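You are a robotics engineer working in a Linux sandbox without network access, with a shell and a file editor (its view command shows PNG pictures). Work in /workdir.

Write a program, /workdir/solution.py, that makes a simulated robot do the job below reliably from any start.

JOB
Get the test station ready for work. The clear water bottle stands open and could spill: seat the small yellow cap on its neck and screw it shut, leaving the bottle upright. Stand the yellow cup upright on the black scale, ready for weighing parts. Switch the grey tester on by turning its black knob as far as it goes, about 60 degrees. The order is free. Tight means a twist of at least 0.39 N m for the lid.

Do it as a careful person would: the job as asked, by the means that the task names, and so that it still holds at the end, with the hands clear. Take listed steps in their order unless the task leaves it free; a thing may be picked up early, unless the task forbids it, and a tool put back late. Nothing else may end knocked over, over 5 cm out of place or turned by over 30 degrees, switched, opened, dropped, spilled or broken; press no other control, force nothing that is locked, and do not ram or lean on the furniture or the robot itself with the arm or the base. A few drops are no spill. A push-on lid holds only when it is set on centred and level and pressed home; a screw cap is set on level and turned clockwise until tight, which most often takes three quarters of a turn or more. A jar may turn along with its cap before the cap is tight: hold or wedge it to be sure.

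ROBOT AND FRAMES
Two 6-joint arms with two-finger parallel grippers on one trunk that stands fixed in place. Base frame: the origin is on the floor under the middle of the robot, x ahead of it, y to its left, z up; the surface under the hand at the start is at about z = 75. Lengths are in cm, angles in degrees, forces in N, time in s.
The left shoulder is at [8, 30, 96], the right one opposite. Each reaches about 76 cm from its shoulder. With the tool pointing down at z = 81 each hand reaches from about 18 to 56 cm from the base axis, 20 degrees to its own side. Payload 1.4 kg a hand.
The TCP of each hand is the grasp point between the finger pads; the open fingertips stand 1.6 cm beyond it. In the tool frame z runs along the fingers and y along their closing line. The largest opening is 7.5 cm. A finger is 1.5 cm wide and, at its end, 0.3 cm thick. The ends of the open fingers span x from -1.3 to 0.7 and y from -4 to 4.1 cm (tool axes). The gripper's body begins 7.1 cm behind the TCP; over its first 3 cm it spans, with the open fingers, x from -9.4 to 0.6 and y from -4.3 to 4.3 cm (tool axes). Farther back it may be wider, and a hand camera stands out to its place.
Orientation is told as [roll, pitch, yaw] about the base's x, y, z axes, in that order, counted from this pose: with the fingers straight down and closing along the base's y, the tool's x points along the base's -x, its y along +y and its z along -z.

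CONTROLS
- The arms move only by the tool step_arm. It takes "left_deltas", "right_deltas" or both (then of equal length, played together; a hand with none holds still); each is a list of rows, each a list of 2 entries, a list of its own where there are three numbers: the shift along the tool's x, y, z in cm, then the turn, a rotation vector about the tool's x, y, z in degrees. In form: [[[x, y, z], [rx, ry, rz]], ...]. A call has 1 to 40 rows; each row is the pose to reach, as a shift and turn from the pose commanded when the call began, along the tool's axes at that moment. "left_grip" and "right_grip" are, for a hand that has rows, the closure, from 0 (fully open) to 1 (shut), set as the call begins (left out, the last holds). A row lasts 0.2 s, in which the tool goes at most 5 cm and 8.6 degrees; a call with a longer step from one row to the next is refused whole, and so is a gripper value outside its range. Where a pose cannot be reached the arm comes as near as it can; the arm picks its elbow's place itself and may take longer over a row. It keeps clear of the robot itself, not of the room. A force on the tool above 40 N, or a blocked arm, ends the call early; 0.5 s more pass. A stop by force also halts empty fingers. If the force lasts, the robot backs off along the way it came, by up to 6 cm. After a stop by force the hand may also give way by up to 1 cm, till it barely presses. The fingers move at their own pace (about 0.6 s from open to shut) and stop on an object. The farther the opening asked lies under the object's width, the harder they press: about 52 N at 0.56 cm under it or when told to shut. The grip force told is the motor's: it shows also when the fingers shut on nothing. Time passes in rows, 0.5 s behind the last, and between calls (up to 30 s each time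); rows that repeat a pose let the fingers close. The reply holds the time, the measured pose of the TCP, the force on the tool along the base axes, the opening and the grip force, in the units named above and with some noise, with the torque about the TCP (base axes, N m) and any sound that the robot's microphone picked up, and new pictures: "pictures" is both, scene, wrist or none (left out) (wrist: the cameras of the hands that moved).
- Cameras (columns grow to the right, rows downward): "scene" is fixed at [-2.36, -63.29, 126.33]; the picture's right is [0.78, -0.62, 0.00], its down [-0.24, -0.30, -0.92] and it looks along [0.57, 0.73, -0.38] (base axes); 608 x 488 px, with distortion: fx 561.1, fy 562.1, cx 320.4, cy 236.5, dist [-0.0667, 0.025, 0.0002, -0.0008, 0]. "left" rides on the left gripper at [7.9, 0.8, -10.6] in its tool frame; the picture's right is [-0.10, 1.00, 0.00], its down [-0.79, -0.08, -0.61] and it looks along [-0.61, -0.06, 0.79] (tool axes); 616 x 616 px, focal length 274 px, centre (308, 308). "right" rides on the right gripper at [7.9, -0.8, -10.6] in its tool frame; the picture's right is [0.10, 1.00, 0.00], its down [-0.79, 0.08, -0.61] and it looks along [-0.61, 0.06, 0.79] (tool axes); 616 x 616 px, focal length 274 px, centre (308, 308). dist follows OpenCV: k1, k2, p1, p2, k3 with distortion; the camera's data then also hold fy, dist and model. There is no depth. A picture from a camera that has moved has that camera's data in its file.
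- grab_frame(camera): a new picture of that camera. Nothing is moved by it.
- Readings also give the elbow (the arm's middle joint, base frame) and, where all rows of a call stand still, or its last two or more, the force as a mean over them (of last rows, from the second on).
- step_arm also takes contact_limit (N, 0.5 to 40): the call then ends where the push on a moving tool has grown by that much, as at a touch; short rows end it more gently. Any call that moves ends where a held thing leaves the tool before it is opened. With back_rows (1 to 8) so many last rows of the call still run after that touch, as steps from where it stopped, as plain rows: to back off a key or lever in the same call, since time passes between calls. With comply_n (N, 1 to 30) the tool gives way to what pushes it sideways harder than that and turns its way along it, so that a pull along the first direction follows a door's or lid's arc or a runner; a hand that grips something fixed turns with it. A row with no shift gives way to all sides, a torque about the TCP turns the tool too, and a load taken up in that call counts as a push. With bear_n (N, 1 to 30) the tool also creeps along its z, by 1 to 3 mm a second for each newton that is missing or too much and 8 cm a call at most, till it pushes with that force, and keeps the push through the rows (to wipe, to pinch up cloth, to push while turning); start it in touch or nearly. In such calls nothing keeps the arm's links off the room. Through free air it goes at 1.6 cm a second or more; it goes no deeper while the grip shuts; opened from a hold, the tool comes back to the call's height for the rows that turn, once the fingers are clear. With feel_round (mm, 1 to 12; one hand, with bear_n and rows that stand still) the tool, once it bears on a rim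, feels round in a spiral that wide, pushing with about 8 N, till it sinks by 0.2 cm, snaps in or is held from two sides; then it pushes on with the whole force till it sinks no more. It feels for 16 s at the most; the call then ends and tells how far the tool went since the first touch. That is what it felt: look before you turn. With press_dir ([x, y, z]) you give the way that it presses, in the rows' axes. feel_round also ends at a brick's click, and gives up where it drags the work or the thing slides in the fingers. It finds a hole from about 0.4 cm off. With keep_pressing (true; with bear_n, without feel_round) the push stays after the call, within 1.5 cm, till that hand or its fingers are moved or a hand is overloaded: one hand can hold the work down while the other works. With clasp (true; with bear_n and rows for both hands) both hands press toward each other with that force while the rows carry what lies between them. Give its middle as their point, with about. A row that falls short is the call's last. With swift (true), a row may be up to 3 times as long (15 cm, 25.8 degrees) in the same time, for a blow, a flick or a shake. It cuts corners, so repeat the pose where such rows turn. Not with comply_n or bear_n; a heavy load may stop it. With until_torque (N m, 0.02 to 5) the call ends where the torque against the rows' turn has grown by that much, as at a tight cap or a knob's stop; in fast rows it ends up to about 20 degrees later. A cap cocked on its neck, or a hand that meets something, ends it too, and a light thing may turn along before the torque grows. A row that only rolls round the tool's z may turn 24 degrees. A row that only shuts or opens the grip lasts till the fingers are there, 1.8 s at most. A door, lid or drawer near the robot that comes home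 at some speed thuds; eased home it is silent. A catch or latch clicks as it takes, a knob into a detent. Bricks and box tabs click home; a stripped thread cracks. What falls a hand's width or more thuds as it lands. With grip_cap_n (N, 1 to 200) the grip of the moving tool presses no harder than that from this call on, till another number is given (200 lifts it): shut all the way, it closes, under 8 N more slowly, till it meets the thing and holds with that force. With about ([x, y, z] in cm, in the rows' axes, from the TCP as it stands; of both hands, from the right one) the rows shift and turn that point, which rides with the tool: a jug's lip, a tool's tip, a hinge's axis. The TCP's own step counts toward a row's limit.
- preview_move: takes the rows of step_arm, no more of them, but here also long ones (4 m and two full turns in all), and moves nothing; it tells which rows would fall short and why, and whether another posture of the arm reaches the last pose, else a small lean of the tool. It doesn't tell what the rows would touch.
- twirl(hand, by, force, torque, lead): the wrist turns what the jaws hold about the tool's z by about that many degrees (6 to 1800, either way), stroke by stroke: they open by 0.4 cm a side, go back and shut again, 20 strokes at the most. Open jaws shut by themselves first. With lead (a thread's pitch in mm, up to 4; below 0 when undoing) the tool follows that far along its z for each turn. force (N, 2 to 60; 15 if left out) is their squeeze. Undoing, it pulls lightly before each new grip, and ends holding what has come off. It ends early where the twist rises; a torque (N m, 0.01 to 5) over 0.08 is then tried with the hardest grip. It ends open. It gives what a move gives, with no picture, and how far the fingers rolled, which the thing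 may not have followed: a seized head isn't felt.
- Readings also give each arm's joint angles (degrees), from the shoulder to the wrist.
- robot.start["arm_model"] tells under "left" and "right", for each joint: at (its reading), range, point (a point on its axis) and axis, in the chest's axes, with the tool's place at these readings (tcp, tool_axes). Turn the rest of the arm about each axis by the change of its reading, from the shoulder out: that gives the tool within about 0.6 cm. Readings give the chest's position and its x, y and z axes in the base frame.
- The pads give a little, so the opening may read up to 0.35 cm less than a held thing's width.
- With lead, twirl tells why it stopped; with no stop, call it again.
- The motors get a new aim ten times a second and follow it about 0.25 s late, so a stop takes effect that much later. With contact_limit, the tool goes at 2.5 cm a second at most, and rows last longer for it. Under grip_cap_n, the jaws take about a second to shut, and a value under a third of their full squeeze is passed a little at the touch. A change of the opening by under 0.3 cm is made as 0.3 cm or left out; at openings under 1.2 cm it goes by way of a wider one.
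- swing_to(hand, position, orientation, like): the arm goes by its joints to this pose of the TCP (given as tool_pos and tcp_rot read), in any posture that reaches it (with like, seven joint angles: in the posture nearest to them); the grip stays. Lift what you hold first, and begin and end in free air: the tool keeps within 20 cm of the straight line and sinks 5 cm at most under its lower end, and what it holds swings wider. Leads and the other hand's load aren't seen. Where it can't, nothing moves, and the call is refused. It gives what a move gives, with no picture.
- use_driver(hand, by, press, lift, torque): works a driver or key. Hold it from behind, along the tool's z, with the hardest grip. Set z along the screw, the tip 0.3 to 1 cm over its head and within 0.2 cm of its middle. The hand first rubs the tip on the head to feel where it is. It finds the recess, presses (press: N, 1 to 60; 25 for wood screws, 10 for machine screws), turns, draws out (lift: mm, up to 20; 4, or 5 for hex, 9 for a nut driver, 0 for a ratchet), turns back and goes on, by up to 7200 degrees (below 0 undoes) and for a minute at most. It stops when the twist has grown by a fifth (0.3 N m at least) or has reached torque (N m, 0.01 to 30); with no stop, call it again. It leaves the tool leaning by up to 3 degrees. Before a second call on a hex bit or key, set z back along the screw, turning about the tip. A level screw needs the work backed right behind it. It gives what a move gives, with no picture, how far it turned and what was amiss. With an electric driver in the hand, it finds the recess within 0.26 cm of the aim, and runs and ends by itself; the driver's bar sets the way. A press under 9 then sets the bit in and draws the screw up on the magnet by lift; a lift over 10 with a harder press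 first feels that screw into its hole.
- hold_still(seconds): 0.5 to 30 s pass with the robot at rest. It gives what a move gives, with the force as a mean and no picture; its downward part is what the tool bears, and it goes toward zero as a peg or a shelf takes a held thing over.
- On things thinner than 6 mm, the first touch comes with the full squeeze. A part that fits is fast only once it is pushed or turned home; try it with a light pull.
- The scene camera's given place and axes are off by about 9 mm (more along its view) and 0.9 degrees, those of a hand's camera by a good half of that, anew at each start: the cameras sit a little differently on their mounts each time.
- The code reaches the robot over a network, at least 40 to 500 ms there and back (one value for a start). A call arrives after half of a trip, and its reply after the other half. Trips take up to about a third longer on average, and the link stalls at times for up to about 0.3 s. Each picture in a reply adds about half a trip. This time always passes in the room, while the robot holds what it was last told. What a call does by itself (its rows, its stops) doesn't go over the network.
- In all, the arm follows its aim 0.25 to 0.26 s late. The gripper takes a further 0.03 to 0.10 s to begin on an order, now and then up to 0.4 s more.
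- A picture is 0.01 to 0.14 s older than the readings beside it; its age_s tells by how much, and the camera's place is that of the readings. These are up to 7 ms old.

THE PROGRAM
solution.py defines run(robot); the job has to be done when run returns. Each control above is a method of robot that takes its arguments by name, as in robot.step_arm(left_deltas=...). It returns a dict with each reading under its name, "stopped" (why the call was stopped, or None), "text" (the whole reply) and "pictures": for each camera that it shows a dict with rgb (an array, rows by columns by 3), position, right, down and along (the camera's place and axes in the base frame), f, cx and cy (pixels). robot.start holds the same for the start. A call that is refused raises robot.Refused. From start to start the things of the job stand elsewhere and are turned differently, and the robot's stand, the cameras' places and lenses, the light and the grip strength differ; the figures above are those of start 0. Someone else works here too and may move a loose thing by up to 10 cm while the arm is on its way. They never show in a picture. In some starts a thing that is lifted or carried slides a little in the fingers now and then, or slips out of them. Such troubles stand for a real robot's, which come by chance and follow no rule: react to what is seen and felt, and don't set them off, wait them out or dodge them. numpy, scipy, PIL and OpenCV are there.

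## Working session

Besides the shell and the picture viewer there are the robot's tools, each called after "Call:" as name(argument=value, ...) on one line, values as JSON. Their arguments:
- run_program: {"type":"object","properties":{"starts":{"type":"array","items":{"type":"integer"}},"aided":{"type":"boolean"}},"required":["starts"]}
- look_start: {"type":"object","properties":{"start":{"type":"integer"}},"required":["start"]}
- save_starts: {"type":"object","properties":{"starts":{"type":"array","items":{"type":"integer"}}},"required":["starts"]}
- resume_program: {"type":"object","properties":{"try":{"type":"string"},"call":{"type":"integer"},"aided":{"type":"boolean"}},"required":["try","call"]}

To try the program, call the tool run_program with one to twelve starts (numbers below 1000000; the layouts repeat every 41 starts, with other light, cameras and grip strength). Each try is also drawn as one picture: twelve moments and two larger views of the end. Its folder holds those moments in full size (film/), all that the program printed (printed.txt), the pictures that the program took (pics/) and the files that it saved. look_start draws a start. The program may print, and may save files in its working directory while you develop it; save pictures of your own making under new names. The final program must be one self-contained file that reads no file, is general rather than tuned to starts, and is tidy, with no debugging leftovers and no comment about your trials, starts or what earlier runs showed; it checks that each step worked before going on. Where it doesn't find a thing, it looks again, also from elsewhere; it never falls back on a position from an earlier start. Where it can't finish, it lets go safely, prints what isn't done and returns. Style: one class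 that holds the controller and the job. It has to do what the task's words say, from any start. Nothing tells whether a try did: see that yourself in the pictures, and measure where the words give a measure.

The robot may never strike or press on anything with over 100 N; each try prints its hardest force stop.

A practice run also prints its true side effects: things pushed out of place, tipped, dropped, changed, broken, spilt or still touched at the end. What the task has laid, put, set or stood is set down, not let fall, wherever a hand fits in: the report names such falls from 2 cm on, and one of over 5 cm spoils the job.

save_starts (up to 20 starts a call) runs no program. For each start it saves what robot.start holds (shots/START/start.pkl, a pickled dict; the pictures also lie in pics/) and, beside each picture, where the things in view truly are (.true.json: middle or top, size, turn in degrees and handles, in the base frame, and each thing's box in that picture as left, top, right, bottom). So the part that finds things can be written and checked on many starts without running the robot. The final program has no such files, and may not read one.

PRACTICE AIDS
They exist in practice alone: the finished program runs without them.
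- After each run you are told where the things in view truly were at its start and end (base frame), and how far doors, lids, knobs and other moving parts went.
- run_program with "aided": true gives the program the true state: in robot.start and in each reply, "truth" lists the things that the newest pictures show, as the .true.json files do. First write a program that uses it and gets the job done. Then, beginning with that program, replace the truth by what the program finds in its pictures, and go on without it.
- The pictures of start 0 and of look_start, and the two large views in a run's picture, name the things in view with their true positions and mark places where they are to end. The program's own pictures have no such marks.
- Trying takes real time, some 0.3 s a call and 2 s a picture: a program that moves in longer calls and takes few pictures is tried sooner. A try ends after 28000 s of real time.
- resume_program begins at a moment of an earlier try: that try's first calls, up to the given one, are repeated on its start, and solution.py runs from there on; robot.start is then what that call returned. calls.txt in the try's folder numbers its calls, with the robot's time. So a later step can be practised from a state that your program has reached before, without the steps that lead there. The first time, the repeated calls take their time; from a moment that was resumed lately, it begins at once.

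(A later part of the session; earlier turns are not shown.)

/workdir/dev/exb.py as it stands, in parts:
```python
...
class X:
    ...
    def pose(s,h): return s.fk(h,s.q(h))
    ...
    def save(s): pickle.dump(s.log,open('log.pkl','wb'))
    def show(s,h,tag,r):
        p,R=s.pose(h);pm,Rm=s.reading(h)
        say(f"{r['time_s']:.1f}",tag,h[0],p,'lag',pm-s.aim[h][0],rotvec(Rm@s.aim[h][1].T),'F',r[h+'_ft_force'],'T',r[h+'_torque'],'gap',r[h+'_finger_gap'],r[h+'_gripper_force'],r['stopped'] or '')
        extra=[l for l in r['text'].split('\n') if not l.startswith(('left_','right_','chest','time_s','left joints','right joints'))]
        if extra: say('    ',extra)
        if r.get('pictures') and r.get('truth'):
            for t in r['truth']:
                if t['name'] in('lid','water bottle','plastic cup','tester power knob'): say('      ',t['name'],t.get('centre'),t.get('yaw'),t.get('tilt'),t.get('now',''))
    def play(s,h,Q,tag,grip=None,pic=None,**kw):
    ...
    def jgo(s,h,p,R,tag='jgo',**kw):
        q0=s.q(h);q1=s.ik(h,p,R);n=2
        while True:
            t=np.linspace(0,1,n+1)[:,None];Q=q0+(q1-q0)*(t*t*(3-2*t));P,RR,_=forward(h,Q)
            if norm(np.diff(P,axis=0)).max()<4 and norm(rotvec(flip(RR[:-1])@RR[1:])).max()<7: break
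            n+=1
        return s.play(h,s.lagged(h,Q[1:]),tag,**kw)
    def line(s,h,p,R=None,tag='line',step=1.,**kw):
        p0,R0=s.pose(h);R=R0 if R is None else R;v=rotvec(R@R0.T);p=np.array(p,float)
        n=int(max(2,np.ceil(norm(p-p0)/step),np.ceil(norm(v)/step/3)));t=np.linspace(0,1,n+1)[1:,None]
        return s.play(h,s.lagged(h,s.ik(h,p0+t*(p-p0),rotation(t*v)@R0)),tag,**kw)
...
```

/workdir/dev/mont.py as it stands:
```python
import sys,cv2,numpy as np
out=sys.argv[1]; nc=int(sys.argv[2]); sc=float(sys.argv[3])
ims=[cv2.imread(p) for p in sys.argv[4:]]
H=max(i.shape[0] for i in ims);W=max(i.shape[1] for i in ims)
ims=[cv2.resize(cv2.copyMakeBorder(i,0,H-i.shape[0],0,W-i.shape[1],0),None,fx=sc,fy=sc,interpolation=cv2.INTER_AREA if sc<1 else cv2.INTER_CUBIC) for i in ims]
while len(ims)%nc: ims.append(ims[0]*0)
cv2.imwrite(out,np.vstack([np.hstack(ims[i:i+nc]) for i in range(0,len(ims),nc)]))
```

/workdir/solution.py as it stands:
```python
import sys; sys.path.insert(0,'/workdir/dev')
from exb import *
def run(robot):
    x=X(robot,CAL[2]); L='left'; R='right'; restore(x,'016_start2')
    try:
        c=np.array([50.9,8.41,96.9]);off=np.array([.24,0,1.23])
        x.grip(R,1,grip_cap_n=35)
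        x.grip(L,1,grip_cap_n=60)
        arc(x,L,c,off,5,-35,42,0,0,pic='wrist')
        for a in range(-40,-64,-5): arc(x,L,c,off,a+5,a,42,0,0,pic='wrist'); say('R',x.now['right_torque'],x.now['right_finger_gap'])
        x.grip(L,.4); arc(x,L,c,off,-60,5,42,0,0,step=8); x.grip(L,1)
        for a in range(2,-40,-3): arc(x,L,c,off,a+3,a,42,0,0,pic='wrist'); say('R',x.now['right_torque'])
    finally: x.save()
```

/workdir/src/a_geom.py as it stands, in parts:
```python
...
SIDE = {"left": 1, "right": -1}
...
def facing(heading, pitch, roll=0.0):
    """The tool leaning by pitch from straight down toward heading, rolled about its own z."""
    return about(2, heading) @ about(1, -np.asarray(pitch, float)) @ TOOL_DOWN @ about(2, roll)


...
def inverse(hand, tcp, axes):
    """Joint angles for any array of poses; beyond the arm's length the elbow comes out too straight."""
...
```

```bash
cd /workdir; d=$(ls -d runs/* | tail -1); echo $d; grep -v 'cup\|knob' $d/log.txt | tr '\n' ' ' | sed 's/ \([0-9.]* \(arc\|grip\)\)/\n\1/g; s/  */ /g; s/lag \[[^]]*\]//g; s/water bottle/b/g' | cut -c1-260
```

```text
runs/017_start2
84.2 grip r [49.91 9.15 85.97]  [0.03 0.04 0.1 ] F [2.3, 2.7, 0.2] T [0.06, 0.04, 0.12] gap 5.92 30.8 
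85.7 grip l [50.3 8.52 98.05]  [ 0.24 -0.1 0.48] F [-1.9, 1.2, 0.6] T [-0.02, -0.02, 0.02] gap 3.0 51.4 
87.8 arc-35 l [50.48 8.58 98.03]  [-0.12 -0.19 1.26] F [-2.3, 0.7, -0.2] T [-0.07, 0.17, 0.13] gap 3.0 52.1 b [50.4, 9.1, 85.7] -29.0 1 lid [50.4, 9.0, 96.1] 7.0 1 
88.9 arc-40 l [50.48 8.6 98. ]  [-0.06 -0.12 1.45] F [-4.0, 1.9, 0.0] T [-0.1, 0.11, 0.11] gap 3.0 52.2 b [50.3, 9.1, 85.7] -29.0 1 lid [50.4, 9.0, 96.1] 2.0 1 R [0.13, -0.07, -0.08] 5.92
90.0 arc-45 l [50.49 8.65 98.01]  [-0.12 -0.15 1.73] F [-2.9, 0.0, -0.7] T [-0.09, 0.06, 0.18] gap 3.0 52.3 b [50.4, 9.1, 85.7] -29.0 1 lid [50.3, 9.0, 96.1] -3.0 1 R [0.09, -0.16, -0.06] 5.92
91.1 arc-50 l [50.56 8.57 97.97]  [0.06 0.07 2. ] F [-5.2, 0.3, -0.4] T [-0.05, -0.04, 0.28] gap 3.0 52.2 b [50.4, 9.1, 85.7] -29.0 1 lid [50.4, 8.9, 96.0] -8.0 1 R [0.01, -0.04, -0.15] 5.92
92.2 arc-55 l [50.6 8.56 97.95]  [0.08 0.27 2. ] F [-6.6, 0.0, -0.1] T [-0.02, -0.03, 0.44] gap 3.0 52.0 b [50.4, 9.0, 85.7] -30.0 1 lid [50.5, 8.9, 96.0] -13.0 1 R [0.03, -0.03, -0.3] 5.92
93.2 arc-60 l [50.7 8.59 97.9 ]  [-0.04 0.41 2.38] F [-8.7, -0.7, 0.1] T [0.0, 0.05, 0.52] gap 3.0 51.4 b [50.5, 9.0, 85.7] -30.0 1 lid [50.5, 8.9, 96.0] -17.0 1 R [0.07, 0.03, -0.42] 5.92
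94.3 grip l [50.66 8.7 97.9 ]  [ 0.69 -0.25 0.83] F [-5.4, 0.5, -2.3] T [0.04, -0.11, 0.09] gap 4.52 0.0 
96.7 arc5 l [50.46 8.3 97.92]  [-0.19 -0.19 0.02] F [2.2, -0.8, 0.5] T [-0.01, 0.06, -0.08] gap 4.52 0.1 
98.3 grip l [50.4 8.31 97.89]  [ 0.3 -0. 0.38] F [-1.2, 0.8, 0.2] T [-0.01, 0.01, -0.07] gap 3.04 52.1 
99.3 arc2 l [50.43 8.44 97.86]  [ 0.53 -0.2 2.74] F [5.1, -3.2, 3.4] T [0.17, 0.26, 0.48] gap 3.04 52.2 b [50.5, 9.0, 85.7] -30.0 1 lid [50.5, 8.9, 96.0] -18.0 0 R [0.01, -0.1, -0.45]
100.4 arc-1 l [50.49 8.53 97.89]  [ 0.42 -0.16 3.24] F [4.6, -4.0, 2.0] T [0.17, 0.17, 0.59] gap 3.04 51.9 b [50.5, 9.0, 85.7] -30.0 0 lid [50.5, 8.9, 96.0] -20.0 0 R [-0.05, -0.11, -0.54]
101.5 arc-4 l [50.48 8.5 97.9 ]  [ 0.36 -0.4 3.8 ] F [5.4, -4.4, 0.8] T [0.11, 0.2, 0.71] gap 3.04 51.5 b [50.5, 9.0, 85.7] -30.0 0 lid [50.5, 9.0, 96.0] -22.0 0 R [-0.03, -0.21, -0.55]
102.6 arc-7 l [50.53 8.46 97.89]  [ 0.07 -0.34 4.08] F [1.9, -1.9, 0.0] T [0.15, 0.21, 0.69] gap 3.04 51.5 b [50.6, 9.0, 85.7] -31.0 0 lid [50.6, 8.9, 96.0] -25.0 0 R [-0.07, -0.18, -0.6]
103.7 arc-10 l [50.65 8.51 97.87]  [-0.25 -0.45 4.05] F [2.7, -3.3, 0.7] T [0.14, 0.14, 0.74] gap 3.04 52.4 b [50.6, 8.9, 85.7] -31.0 0 lid [50.7, 8.9, 96.0] -28.0 0 R [-0.06, -0.1, -0.65]
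104.7 arc-13 l [50.67 8.52 97.87]  [-0.37 -0.45 4.45] F [3.8, -3.9, 1.4] T [0.13, 0.09, 0.75] gap 3.04 52.2 b [50.7, 8.9, 85.7] -31.0 0 lid [50.7, 8.9, 96.0] -31.0 0 R [-0.07, -0.11, -0.64]
105.8 arc-16 l [50.72 8.55 97.86]  [-0.53 -0.35 5.58] F [-0.3, -3.9, -0.3] T [0.23, 0.1, 1.15] gap 3.04 51.5 b [50.7, 8.9, 85.7] -31.0 0 lid [50.7, 8.9, 96.0] -32.0 0 R [-0.11, -0.1, -0.87]
106.9 arc-19 l [50.81 8.55 97.87]  [-0.94 -0.26 7.22] F [-2.6, -1.9, 0.5] T [0.23, 0.22, 1.23] gap 3.04 51.9 b [50.8, 8.9, 85.7] -32.0 1 lid [50.8, 8.9, 96.0] -34.0 1 R [-0.26, -0.16, -1.1]
108.0 arc-22 l [50.89 8.59 97.9 ]  [-1.01 -0.14 7.41] F [3.1, -4.8, 0.6] T [0.21, 0.09, 1.36] gap 3.04 52.0 b [50.8, 8.8, 85.7] -33.0 1 lid [50.9, 8.9, 96.0] -34.0 1 R [-0.15, -0.07, -1.12]
109.2 arc-25 l [50.89 8.6 97.89]  [-0.88 0.04 7.41] F [-4.0, -1.6, 0.2] T [0.18, 0.03, 1.43] gap 3.04 52.2 b [50.8, 8.8, 85.7] -33.0 1 lid [50.9, 8.9, 96.0] -34.0 1 R [-0.22, -0.11, -1.16]
110.2 arc-28 l [50.95 8.57 97.9 ]  [-0.72 -0.12 6.44] F [-5.4, 0.0, -0.6] T [0.08, 0.05, 1.22] gap 3.04 51.8 b [50.8, 8.8, 85.7] -33.0 1 lid [50.9, 8.9, 96.0] -34.0 1 R [-0.16, -0.14, -1.11]
111.3 arc-31 l [51. 8.63 97.9 ]  [-0.94 0.05 6.59] F [-4.0, -1.5, 0.3] T [0.15, -0.07, 1.23] gap 3.0 51.1 b [50.8, 8.8, 85.7] -33.0 1 lid [50.9, 9.0, 96.0] -34.0 1 R [-0.23, -0.12, -1.12]
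112.4 arc-34 l [51.07 8.62 97.92]  [-0.94 0.25 7.07] F [2.9, -5.1, 1.0] T [0.15, 0.04, 1.47] gap 3.0 51.5 b [50.8, 8.8, 85.7] -33.0 1 lid [50.9, 9.0, 96.0] -34.0 1 R [-0.29, -0.06, -1.23]
113.5 arc-37 l [51.1 8.63 97.89]  [-0.97 0.13 7.76] F [-2.7, -3.5, 0.0] T [0.15, 0.08, 1.52] gap 3.0 51.6 b [50.8, 8.8, 85.7] -33.0 1 lid [50.9, 9.0, 96.0] -34.0 1 R [-0.32, -0.19, -1.26] 
```

```bash
cd /workdir; cat > dev/survey0.py <<'E'
import sys; sys.path.insert(0,'/workdir/dev')
from exb import *
def poses(s):
    return [([30,16*s,104],-10*s,15),([47,15*s,103],-8*s,25),([44,22*s,103],-50*s,28),([46,40*s,103],25*s,25),([30,48*s,103],55*s,22)]
def run(robot):
    x=X(robot,{h:np.zeros(9) for h in SIDE})
    try:
        for h in SIDE:
            p,_=x.pose(h); x.line(h,p+[0,0,14],facing(0,28 if p[0]<45 else 36),step=3)
        for h,s in SIDE.items():
            for p,hd,pt in poses(s): x.jgo(h,p,facing(hd,pt),tag='cal',pic='wrist')
            x.jgo(h,[30,38*s,104],facing(15*s,25))
    finally: x.save()
E
python - <<'E'
import sys; sys.path.insert(0,'/workdir/dev')
from survey0 import *
for p,hd,pt in poses(1)+[([30,38,104],15,25),([40,30,102.5],0,28),([50,30,102],0,36),([30,30,102.5],0,28)]: print(inverse('left',np.array(p,float),facing(hd,pt)))
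for t in np.linspace(0,1,6): print(inverse('left',np.array([49.9,30,87.9+14*t]),facing(0,36*t)),np.array([49.9,30,87.9+14*t])+facing(0,36*t)@[8,0,-10.6])
E
echo "import sys; sys.path.insert(0,'/workdir/dev')
from survey0 import run" > solution.py
```

```text
[-30.3   -1.24  91.28  75.86   5.15 -19.66]
[-20.99  25.46  62.59  67.52   5.45 -11.81]
[ -8.01  14.    78.29  66.14 -18.3   38.47]
[ 13.17  19.03  71.66  64.78   4.97 -10.75]
[ 35.5   -3.18  96.38  65.95   7.18 -18.18]
[ 18.9  -16.03 105.4   65.68  -1.65   3.54]
[ 0.   -0.85 96.9  55.95  0.   -0.  ]
[ 0.   13.86 84.45 45.69  0.   -0.  ]
[  0.   -22.36 113.83  60.53   0.    -0.  ]
[ 0.   52.97 50.72 76.31  0.   -0.  ] [41.9 30.  98.5]
[ 0.   43.08 61.12 68.6   0.   -0.  ] [ 40.63  30.   100.21]
[ 0.   34.52 68.97 62.11  0.   -0.  ] [ 39.52  30.   101.78]
[ 0.   26.87 75.28 56.26  0.   -0.  ] [ 38.56  30.   103.21]
[ 0.   19.93 80.52 50.75  0.   -0.  ] [ 37.78  30.   104.53]
[ 0.   13.61 84.99 45.4   0.   -0.  ] [ 37.2   30.   105.77]
```

Call:
run_program(starts=[101,104,106,108,111,115,116,117], aided=true)

```text
start 101: the program ran to its end; ended at 36 s after 14 calls; force stops 0; side effects: none; picture: runs/018_start101/film.png
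truly, at the start (base frame, cm): plastic cup middle [39.7, -8.1, 80.0], turned 37.0 degrees; bench scale pan top [62.8, -23.2, 76.8], turned -135.0 degrees; tester power knob middle [74.2, -6.6, 79.0], turned to 0.0 degrees (shut 0.0, open 60.0); water bottle middle [59.6, 8.7, 85.6], turned 168.0 degrees; batch card middle [33.9, -32.5, 75.1], turned -131.0 degrees; rubber stamp middle [43.8, -39.6, 78.9], turned -125.0 degrees; marker pen middle [49.5, -32.5, 75.9], turned -50.0 degrees; test switch lever middle [42.5, -21.2, 75.3], turned to -0.0 degrees (shut 0.0, open 16.0); test switch middle [43.5, -20.2, 75.3], turned -135.0 degrees; bench scale tare button middle [51.5, -19.7, 76.9], slid to -0.0 (shut 0.0, open 0.2); sponge middle [38.2, -49.5, 76.6]; ink pad middle [25.3, -42.6, 75.8], turned -135.0 degrees; bench scale middle [61.5, -21.9, 75.9], turned -135.0 degrees; switch wire middle [54.2, -10.7, 75.1]; lid middle [62.9, 20.5, 75.6], turned -135.0 degrees; switch wire middle [52.9, -9.4, 75.1]
truly, at the end (base frame, cm): plastic cup middle [39.7, -8.1, 80.0], turned 37.0 degrees; bench scale pan top [62.8, -23.2, 76.8], turned -135.0 degrees; tester power knob middle [74.2, -6.6, 79.0], turned to 0.0 degrees (shut 0.0, open 60.0); water bottle middle [59.6, 8.7, 85.6], turned 168.0 degrees; ink pad middle [25.3, -42.6, 75.8], turned -135.0 degrees; batch card middle [33.9, -32.5, 75.1], turned -131.0 degrees; rubber stamp middle [43.8, -39.6, 78.9], turned -125.0 degrees; sponge middle [38.2, -49.5, 76.6]; pliers middle [24.0, -54.0, 75.8], turned -40.0 degrees; marker pen middle [49.5, -32.5, 75.9], turned -50.0 degrees; test switch lever middle [42.5, -21.2, 75.3], turned to -0.0 degrees (shut 0.0, open 16.0); test switch middle [43.5, -20.2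, 75.3], turned -135.0 degrees; bench scale tare button middle [51.5, -19.7, 76.9], slid to -0.0 (shut 0.0, open 0.2); parts bin middle [49.1, -66.1, 81.2], turned -135.0 degrees; parts bin middle [61.9, -53.4, 81.2], turned -135.0 degrees; bench scale middle [61.5, -21.9, 75.9], turned -135.0 degrees
truly, parts that move: tester power knob turns from 0 (shut) to 60 (open) degrees: 0 at the start, 0 to 0 on the way, 0 at the end; test switch lever turns from 0 (shut) to 16 (open) degrees: -0 at the start, -0 to -0 on the way, -0 at the end; bench scale tare button slides from 0 (shut) to 2 (open) mm: -0 at the start, -0 to -0 on the way, -0 at the end

start 104: the program ran to its end; ended at 34 s after 14 calls; force stops 0; side effects: none; picture: runs/018_start104/film.png
truly, at the start (base frame, cm): plastic cup middle [48.1, -13.0, 80.0], turned 150.0 degrees; bench scale pan top [62.8, -30.3, 76.8], turned -135.0 degrees; tester power knob middle [74.2, -13.7, 79.0], turned to 0.0 degrees (shut 0.0, open 60.0); water bottle middle [48.1, 3.8, 85.6], turned -11.0 degrees; test switch lever middle [42.5, -28.2, 75.3], turned to -0.0 degrees (shut 0.0, open 16.0); test switch middle [43.5, -27.3, 75.3], turned -135.0 degrees; bench scale tare button middle [51.5, -26.8, 76.9], slid to -0.0 (shut 0.0, open 0.2); batch card middle [33.9, -39.6, 75.1], turned -131.0 degrees; marker pen middle [49.5, -39.6, 75.9], turned -50.0 degrees; rubber stamp middle [43.8, -46.7, 78.9], turned -125.0 degrees; switch wire middle [52.9, -16.5, 75.1]; switch wire middle [54.2, -17.8, 75.1]; bench scale middle [61.5, -29.0, 75.9], turned -135.0 degrees; ink pad middle [25.3, -49.6, 75.8], turned -135.0 degrees; sponge middle [38.2, -56.6, 76.6]; lid middle [62.9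, 13.4, 75.6], turned -135.0 degrees
truly, at the end (base frame, cm): plastic cup middle [48.1, -13.0, 80.0], turned 150.0 degrees; bench scale pan top [62.8, -30.3, 76.8], turned -135.0 degrees; tester power knob middle [74.2, -13.7, 79.0], turned to 0.0 degrees (shut 0.0, open 60.0); water bottle middle [48.1, 3.8, 85.6], turned -11.0 degrees; batch card middle [33.9, -39.6, 75.1], turned -131.0 degrees; ink pad middle [25.3, -49.6, 75.8], turned -135.0 degrees; rubber stamp middle [43.8, -46.7, 78.9], turned -125.0 degrees; test switch lever middle [42.5, -28.2, 75.3], turned to -0.0 degrees (shut 0.0, open 16.0); test switch middle [43.5, -27.3, 75.3], turned -135.0 degrees; sponge middle [38.2, -56.6, 76.6]; marker pen middle [49.5, -39.6, 75.9], turned -50.0 degrees; bench scale tare button middle [51.5, -26.8, 76.9], slid to -0.0 (shut 0.0, open 0.2); pliers middle [24.0, -61.1, 75.8], turned -40.0 degrees; switch wire middle [52.9, -16.5, 75.1]; switch wire middle [54.2, -17.8, 75.1]; bench scale middle [61.5, -29.0, 75.9], turned -135.0 degrees
truly, parts that move: tester power knob turns from 0 (shut) to 60 (open) degrees: 0 at the start, 0 to 0 on the way, 0 at the end; test switch lever turns from 0 (shut) to 16 (open) degrees: -0 at the start, -0 to -0 on the way, -0 at the end; bench scale tare button slides from 0 (shut) to 2 (open) mm: -0 at the start, -0 to -0 on the way, -0 at the end

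start 106: the program ran to its end; ended at 37 s after 14 calls; force stops 0; side effects: none; picture: runs/018_start106/film.png
truly, at the start (base frame, cm): plastic cup middle [22.4, -29.4, 80.0], turned -69.0 degrees; bench scale pan top [28.0, -65.8, 76.8], turned -180.0 degrees; tester power knob middle [47.8, -62.1, 79.0], turned to 0.0 degrees (shut 0.0, open 60.0); water bottle middle [41.4, -29.0, 85.6], turned 26.0 degrees; lid middle [59.0, -35.0, 75.6], turned -180.0 degrees; front wire end of the test switch middle [44.8, -48.1, 75.1], turned 5.0 degrees; plug block middle [63.8, -51.7, 75.7], turned 179.0 degrees; switch wire middle [30.8, -49.1, 75.1]; switch wire middle [77.3, -33.6, 75.1]; plug block middle [64.3, -55.3, 75.4], turned -176.0 degrees; black wire middle [71.1, -52.4, 75.3]; first switch lever middle [82.1, -30.0, 75.3], turned to -0.0 degrees (shut 0.0, open 16.0); red wire middle [71.4, -54.1, 75.3]; tenth switch lever middle [81.9, -36.1, 75.3], turned to -0.0 degrees (shut 0.0, open 16.0); plug block middle [63.8, -59.4, 75.4], turned 179.0 degrees; micro switch middle [83.5, -30.0, 75.3], turned -180.0 degrees
truly, at the end (base frame, cm): plastic cup middle [22.4, -29.4, 80.0], turned -69.0 degrees; bench scale pan top [28.0, -65.8, 76.8], turned -180.0 degrees; tester power knob middle [47.8, -62.1, 79.0], turned to 0.0 degrees (shut 0.0, open 60.0); water bottle middle [41.4, -29.0, 85.6], turned 26.0 degrees; switch wire middle [30.8, -49.1, 75.1]; switch wire middle [30.8, -50.9, 75.1]; bench scale tare button middle [22.5, -55.4, 76.9], slid to -0.0 (shut 0.0, open 0.2); test switch middle [16.5, -50.0, 75.3], turned -180.0 degrees; bench scale middle [28.0, -64.0, 75.9], turned -180.0 degrees; lid middle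 [59.0, -35.0, 75.6], turned -180.0 degrees; marker pen middle [12.0, -63.0, 75.9], turned -95.0 degrees; batch card middle [1.0, -52.0, 75.1], turned -176.0 degrees
truly, parts that move: tester power knob turns from 0 (shut) to 60 (open) degrees: 0 at the start, 0 to 0 on the way, 0 at the end; first switch lever turns from 0 (shut) to 16 (open) degrees: -0 at the start, -0 to -0 on the way, -0 at the end; tenth switch lever turns from 0 (shut) to 16 (open) degrees: -0 at the start, -0 to -0 on the way, -0 at the end; bench scale tare button slides from 0 (shut) to 2 (open) mm: -0 at the start, -0 to -0 on the way, -0 at the end

start 108: the program ran to its end; ended at 38 s after 14 calls; force stops 0; side effects: none; picture: runs/018_start108/film.png
truly, at the start (base frame, cm): plastic cup middle [39.6, -16.0, 80.0], turned 170.0 degrees; bench scale pan top [66.3, -26.7, 76.8], turned -135.0 degrees; tester power knob middle [77.7, -10.1, 79.0], turned to 0.0 degrees (shut 0.0, open 60.0); water bottle middle [58.5, 23.3, 85.6], turned 79.0 degrees; batch card middle [37.5, -36.1, 75.1], turned -131.0 degrees; test switch lever middle [46.0, -24.7, 75.3], turned to -0.0 degrees (shut 0.0, open 16.0); test switch middle [47.0, -23.7, 75.3], turned -135.0 degrees; rubber stamp middle [47.4, -43.1, 78.9], turned -125.0 degrees; marker pen middle [53.0, -36.1, 75.9], turned -50.0 degrees; bench scale tare button middle [55.1, -23.3, 76.9], slid to -0.0 (shut 0.0, open 0.2); ink pad middle [28.8, -46.1, 75.8], turned -135.0 degrees; sponge middle [41.7, -53.0, 76.6]; switch wire middle [56.4, -12.9, 75.1]; switch wire middle [57.8, -14.2, 75.1]; bench scale middle [65.1, -25.5, 75.9], turned -135.0 degrees; lid middle [66.5, 17.0, 75.6], turned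 -135.0 degrees
truly, at the end (base frame, cm): plastic cup middle [39.6, -16.0, 80.0], turned 170.0 degrees; bench scale pan top [66.3, -26.7, 76.8], turned -135.0 degrees; tester power knob middle [77.7, -10.1, 79.0], turned to 0.0 degrees (shut 0.0, open 60.0); water bottle middle [58.5, 23.3, 85.6], turned 79.0 degrees; ink pad middle [28.8, -46.1, 75.8], turned -135.0 degrees; batch card middle [37.5, -36.1, 75.1], turned -131.0 degrees; rubber stamp middle [47.4, -43.1, 78.9], turned -125.0 degrees; sponge middle [41.7, -53.0, 76.6]; pliers middle [27.5, -57.6, 75.8], turned -40.0 degrees; test switch lever middle [46.0, -24.7, 75.3], turned to -0.0 degrees (shut 0.0, open 16.0); test switch middle [47.0, -23.7, 75.3], turned -135.0 degrees; marker pen middle [53.0, -36.1, 75.9], turned -50.0 degrees; bench scale tare button middle [55.1, -23.3, 76.9], slid to -0.0 (shut 0.0, open 0.2)
truly, parts that move: tester power knob turns from 0 (shut) to 60 (open) degrees: 0 at the start, 0 to 0 on the way, 0 at the end; test switch lever turns from 0 (shut) to 16 (open) degrees: -0 at the start, -0 to -0 on the way, -0 at the end; bench scale tare button slides from 0 (shut) to 2 (open) mm: -0 at the start, -0 to -0 on the way, -0 at the end

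start 111: the program ran to its end; ended at 34 s after 14 calls; force stops 0; side effects: none; picture: runs/018_start111/film.png
truly, at the start (base frame, cm): plastic cup middle [40.2, -10.5, 80.0], turned -134.0 degrees; bench scale pan top [65.8, 3.0, 76.8], turned -90.0 degrees; tester power knob middle [62.1, 22.8, 79.0], turned to 0.0 degrees (shut 0.0, open 60.0); water bottle middle [24.3, 14.4, 85.6], turned 91.0 degrees; lid middle [35.0, 34.0, 75.6], turned -90.0 degrees; thin wire end middle [34.7, 39.8, 75.1], turned -79.0 degrees; ink pad middle [53.0, -37.2, 75.8], turned -90.0 degrees; batch card middle [52.0, -24.0, 75.1], turned -86.0 degrees; plug block middle [51.7, 38.8, 75.7], turned -91.0 degrees; plug block middle [55.3, 39.3, 75.4], turned -86.0 degrees; black wire middle [52.4, 46.1, 75.3]; plug block middle [59.4, 38.8, 75.4], turned -91.0 degrees; test switch lever middle [50.0, -9.9, 75.3], turned to -0.0 degrees (shut 0.0, open 16.0); red wire middle [54.1, 46.4, 75.3]; test switch middle [50.0, -8.5, 75.3], turned -90.0 degrees; switch wire middle [33.6, 52.3, 75.1]
truly, at the end (base frame, cm): plastic cup middle [40.2, -10.5, 80.0], turned -134.0 degrees; bench scale pan top [65.8, 3.0, 76.8], turned -90.0 degrees; tester power knob middle [62.1, 22.8, 79.0], turned to 0.0 degrees (shut 0.0, open 60.0); water bottle middle [24.3, 14.4, 85.6], turned 91.0 degrees; lid middle [35.0, 34.0, 75.6], turned -90.0 degrees; switch wire middle [33.6, 52.3, 75.1]; first switch lever middle [30.0, 57.1, 75.3], turned to -0.0 degrees (shut 0.0, open 16.0); tenth switch lever middle [36.1, 56.9, 75.3], turned to -0.0 degrees (shut 0.0, open 16.0); micro switch middle [30.0, 58.5, 75.3], turned -90.0 degrees; ink pad middle [53.0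, -37.2, 75.8], turned -90.0 degrees; micro switch middle [36.1, 58.2, 75.4], turned -91.0 degrees; plug block middle [51.7, 38.8, 75.7], turned -91.0 degrees; black wire middle [52.4, 46.1, 75.3]; plug block middle [55.3, 39.3, 75.4], turned -86.0 degrees; batch card middle [52.0, -24.0, 75.1], turned -86.0 degrees; red wire middle [54.1, 46.4, 75.3]
truly, parts that move: tester power knob turns from 0 (shut) to 60 (open) degrees: 0 at the start, 0 to 0 on the way, 0 at the end; test switch lever turns from 0 (shut) to 16 (open) degrees: -0 at the start, -0 to -0 on the way, -0 at the end; bench scale tare button slides from 0 (shut) to 2 (open) mm: -0 at the start, -0 to -0 on the way, -0 at the end; first switch lever turns from 0 (shut) to 16 (open) degrees: -0 at the start, -0 to -0 on the way, -0 at the end; tenth switch lever turns from 0 (shut) to 16 (open) degrees: -0 at the start, -0 to -0 on the way, -0 at the end

start 115: the program ran to its end; ended at 34 s after 14 calls; force stops 0; side effects: none; picture: runs/018_start115/film.png
truly, at the start (base frame, cm): plastic cup middle [47.5, -13.1, 80.0], turned 123.0 degrees; bench scale pan top [75.8, -17.0, 76.8], turned -90.0 degrees; tester power knob middle [72.1, 2.8, 79.0], turned to 0.0 degrees (shut 0.0, open 60.0); water bottle middle [35.4, -12.0, 85.6], turned 145.0 degrees; switch wire middle [43.6, 32.3, 75.1]; first switch lever middle [40.0, 37.1, 75.3], turned to -0.0 degrees (shut 0.0, open 16.0); micro switch middle [40.0, 38.5, 75.3], turned -90.0 degrees; tenth switch lever middle [46.1, 36.9, 75.3], turned to -0.0 degrees (shut 0.0, open 16.0); micro switch middle [46.1, 38.2, 75.4], turned -91.0 degrees; lid middle [45.0, 14.0, 75.6], turned -90.0 degrees; switch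 wire middle [43.2, 50.3, 75.1]; switch wire middle [47.0, 49.4, 75.2]; test switch middle [60.0, -28.5, 75.3], turned -90.0 degrees; switch wire middle [45.8, 50.7, 75.3]; black wire middle [62.4, 26.1, 75.3]; ferrite core middle [63.1, 34.0, 75.7], turned -87.0 degrees
truly, at the end (base frame, cm): plastic cup middle [47.5, -13.1, 80.0], turned 123.0 degrees; bench scale pan top [75.8, -17.0, 76.8], turned -90.0 degrees; tester power knob middle [72.1, 2.8, 79.0], turned to 0.0 degrees (shut 0.0, open 60.0); water bottle middle [35.4, -12.0, 85.6], turned 145.0 degrees; micro switch middle [40.0, 38.5, 75.3], turned -90.0 degrees; first switch lever middle [40.0, 37.1, 75.3], turned to -0.0 degrees (shut 0.0, open 16.0); switch wire middle [43.6, 32.3, 75.1]; micro switch middle [46.1, 38.2, 75.4], turned -91.0 degrees; switch wire middle [43.2, 50.3, 75.1]; switch wire middle [45.8, 50.7, 75.3]; switch wire middle [47.0, 49.4, 75.2]; lid middle [45.0, 14.0, 75.6], turned -90.0 degrees; micro switch middle [40.0, 65.8, 75.3], turned -90.0 degrees; micro switch middle [46.3, 64.6, 75.4], turned -82.0 degrees; micro switch middle [42.6, 66.9, 75.3], turned -94.0 degrees; black wire middle [62.1, 39.9, 75.4]
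truly, parts that move: tester power knob turns from 0 (shut) to 60 (open) degrees: 0 at the start, 0 to 0 on the way, 0 at the end; first switch lever turns from 0 (shut) to 16 (open) degrees: -0 at the start, -0 to -0 on the way, -0 at the end; tenth switch lever turns from 0 (shut) to 16 (open) degrees: -0 at the start, -0 to -0 on the way, -0 at the end; bench scale tare button slides from 0 (shut) to 2 (open) mm: -0 at the start, -0 to -0 on the way, -0 at the end; test switch lever turns from 0 (shut) to 16 (open) degrees: -0 at the start, -0 to -0 on the way, -0 at the end

start 116: the program ran to its end; ended at 35 s after 14 calls; force stops 0; side effects: none; picture: runs/018_start116/film.png
truly, at the start (base frame, cm): plastic cup middle [47.1, -21.0, 80.0], turned -158.0 degrees; bench scale pan top [80.8, -12.0, 76.8], turned -90.0 degrees; tester power knob middle [77.1, 7.8, 79.0], turned to 0.0 degrees (shut 0.0, open 60.0); water bottle middle [38.7, -6.8, 85.6], turned 55.0 degrees; switch wire middle [48.6, 37.3, 75.1]; first switch lever middle [45.0, 42.1, 75.3], turned to -0.0 degrees (shut 0.0, open 16.0); micro switch middle [45.0, 43.5, 75.3], turned -90.0 degrees; lid middle [50.0, 19.0, 75.6], turned -90.0 degrees; tenth switch lever middle [51.1, 41.9, 75.3], turned to -0.0 degrees (shut 0.0, open 16.0); micro switch middle [51.1, 43.2, 75.4], turned -91.0 degrees; test switch middle [65.0, -23.5, 75.3], turned -90.0 degrees; switch wire middle [48.2, 55.3, 75.1]; switch wire middle [52.0, 54.4, 75.2]; plug block middle [66.7, 23.8, 75.7], turned -91.0 degrees; black wire middle [67.4, 31.1, 75.3]; switch wire middle [50.8, 55.7, 75.3]
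truly, at the end (base frame, cm): plastic cup middle [47.1, -21.0, 80.0], turned -158.0 degrees; bench scale pan top [80.8, -12.0, 76.8], turned -90.0 degrees; tester power knob middle [77.1, 7.8, 79.0], turned to 0.0 degrees (shut 0.0, open 60.0); water bottle middle [38.7, -6.8, 85.6], turned 55.0 degrees; micro switch middle [45.0, 43.5, 75.3], turned -90.0 degrees; switch wire middle [48.6, 37.3, 75.1]; micro switch middle [51.1, 43.2, 75.4], turned -91.0 degrees; switch wire middle [48.2, 55.3, 75.1]; lid middle [50.0, 19.0, 75.6], turned -90.0 degrees; switch wire middle [50.8, 55.7, 75.3]; switch wire middle [52.0, 54.4, 75.2]
truly, parts that move: tester power knob turns from 0 (shut) to 60 (open) degrees: 0 at the start, 0 to 0 on the way, 0 at the end; first switch lever turns from 0 (shut) to 16 (open) degrees: -0 at the start, -0 to -0 on the way, -0 at the end; tenth switch lever turns from 0 (shut) to 16 (open) degrees: -0 at the start, -0 to -0 on the way, -0 at the end; bench scale tare button slides from 0 (shut) to 2 (open) mm: -0 at the start, -0 to -0 on the way, -0 at the end; test switch lever turns from 0 (shut) to 16 (open) degrees: -0 at the start, -0 to -0 on the way, -0 at the end

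start 117: the program ran to its end; ended at 35 s after 14 calls; force stops 0; side effects: none; picture: runs/018_start117/film.png
truly, at the start (base frame, cm): plastic cup middle [33.9, -20.9, 80.0], turned 48.0 degrees; bench scale pan top [62.8, -23.2, 76.8], turned -135.0 degrees; tester power knob middle [74.2, -6.6, 79.0], turned to 0.0 degrees (shut 0.0, open 60.0); water bottle middle [53.5, 27.8, 85.6], turned -38.0 degrees; batch card middle [33.9, -32.5, 75.1], turned -131.0 degrees; rubber stamp middle [43.8, -39.6, 78.9], turned -125.0 degrees; test switch lever middle [42.5, -21.2, 75.3], turned to -0.0 degrees (shut 0.0, open 16.0); marker pen middle [49.5, -32.5, 75.9], turned -50.0 degrees; test switch middle [43.5, -20.2, 75.3], turned -135.0 degrees; sponge middle [38.2, -49.5, 76.6]; ink pad middle [25.3, -42.6, 75.8], turned -135.0 degrees; bench scale middle [61.5, -21.9, 75.9], turned -135.0 degrees; switch wire middle [54.2, -10.7, 75.1]; switch wire middle [52.9, -9.4, 75.1]; lid middle [62.9, 20.5, 75.6], turned -135.0 degrees; parts bin middle [61.9, -53.4, 81.2], turned -135.0 degrees
truly, at the end (base frame, cm): plastic cup middle [33.9, -20.9, 80.0], turned 48.0 degrees; bench scale pan top [62.8, -23.2, 76.8], turned -135.0 degrees; tester power knob middle [74.2, -6.6, 79.0], turned to 0.0 degrees (shut 0.0, open 60.0); water bottle middle [53.5, 27.8, 85.6], turned -38.0 degrees; ink pad middle [25.3, -42.6, 75.8], turned -135.0 degrees; batch card middle [33.9, -32.5, 75.1], turned -131.0 degrees; rubber stamp middle [43.8, -39.6, 78.9], turned -125.0 degrees; sponge middle [38.2, -49.5, 76.6]; pliers middle [24.0, -54.0, 75.8], turned -40.0 degrees; marker pen middle [49.5, -32.5, 75.9], turned -50.0 degrees; test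 switch lever middle [42.5, -21.2, 75.3], turned to -0.0 degrees (shut 0.0, open 16.0); test switch middle [43.5, -20.2, 75.3], turned -135.0 degrees; bench scale tare button middle [51.5, -19.7, 76.9], slid to -0.0 (shut 0.0, open 0.2); parts bin middle [49.1, -66.1, 81.2], turned -135.0 degrees; parts bin middle [61.9, -53.4, 81.2], turned -135.0 degrees
truly, parts that move: tester power knob turns from 0 (shut) to 60 (open) degrees: 0 at the start, 0 to 0 on the way, 0 at the end; test switch lever turns from 0 (shut) to 16 (open) degrees: -0 at the start, -0 to -0 on the way, -0 at the end; bench scale tare button slides from 0 (shut) to 2 (open) mm: -0 at the start, -0 to -0 on the way, -0 at the end
```

```bash
cd /workdir; f=(); for s in 101 104 106 108 111 115 116 117; do p=($(ls runs/018_start$s/pics/*.png | tail -10)); f+=(${p[0]} ${p[2]} ${p[6]}); done; python dev/mont.py pics/m1.png 6 .42 ${f[@]}
```

```text
(no output)
```

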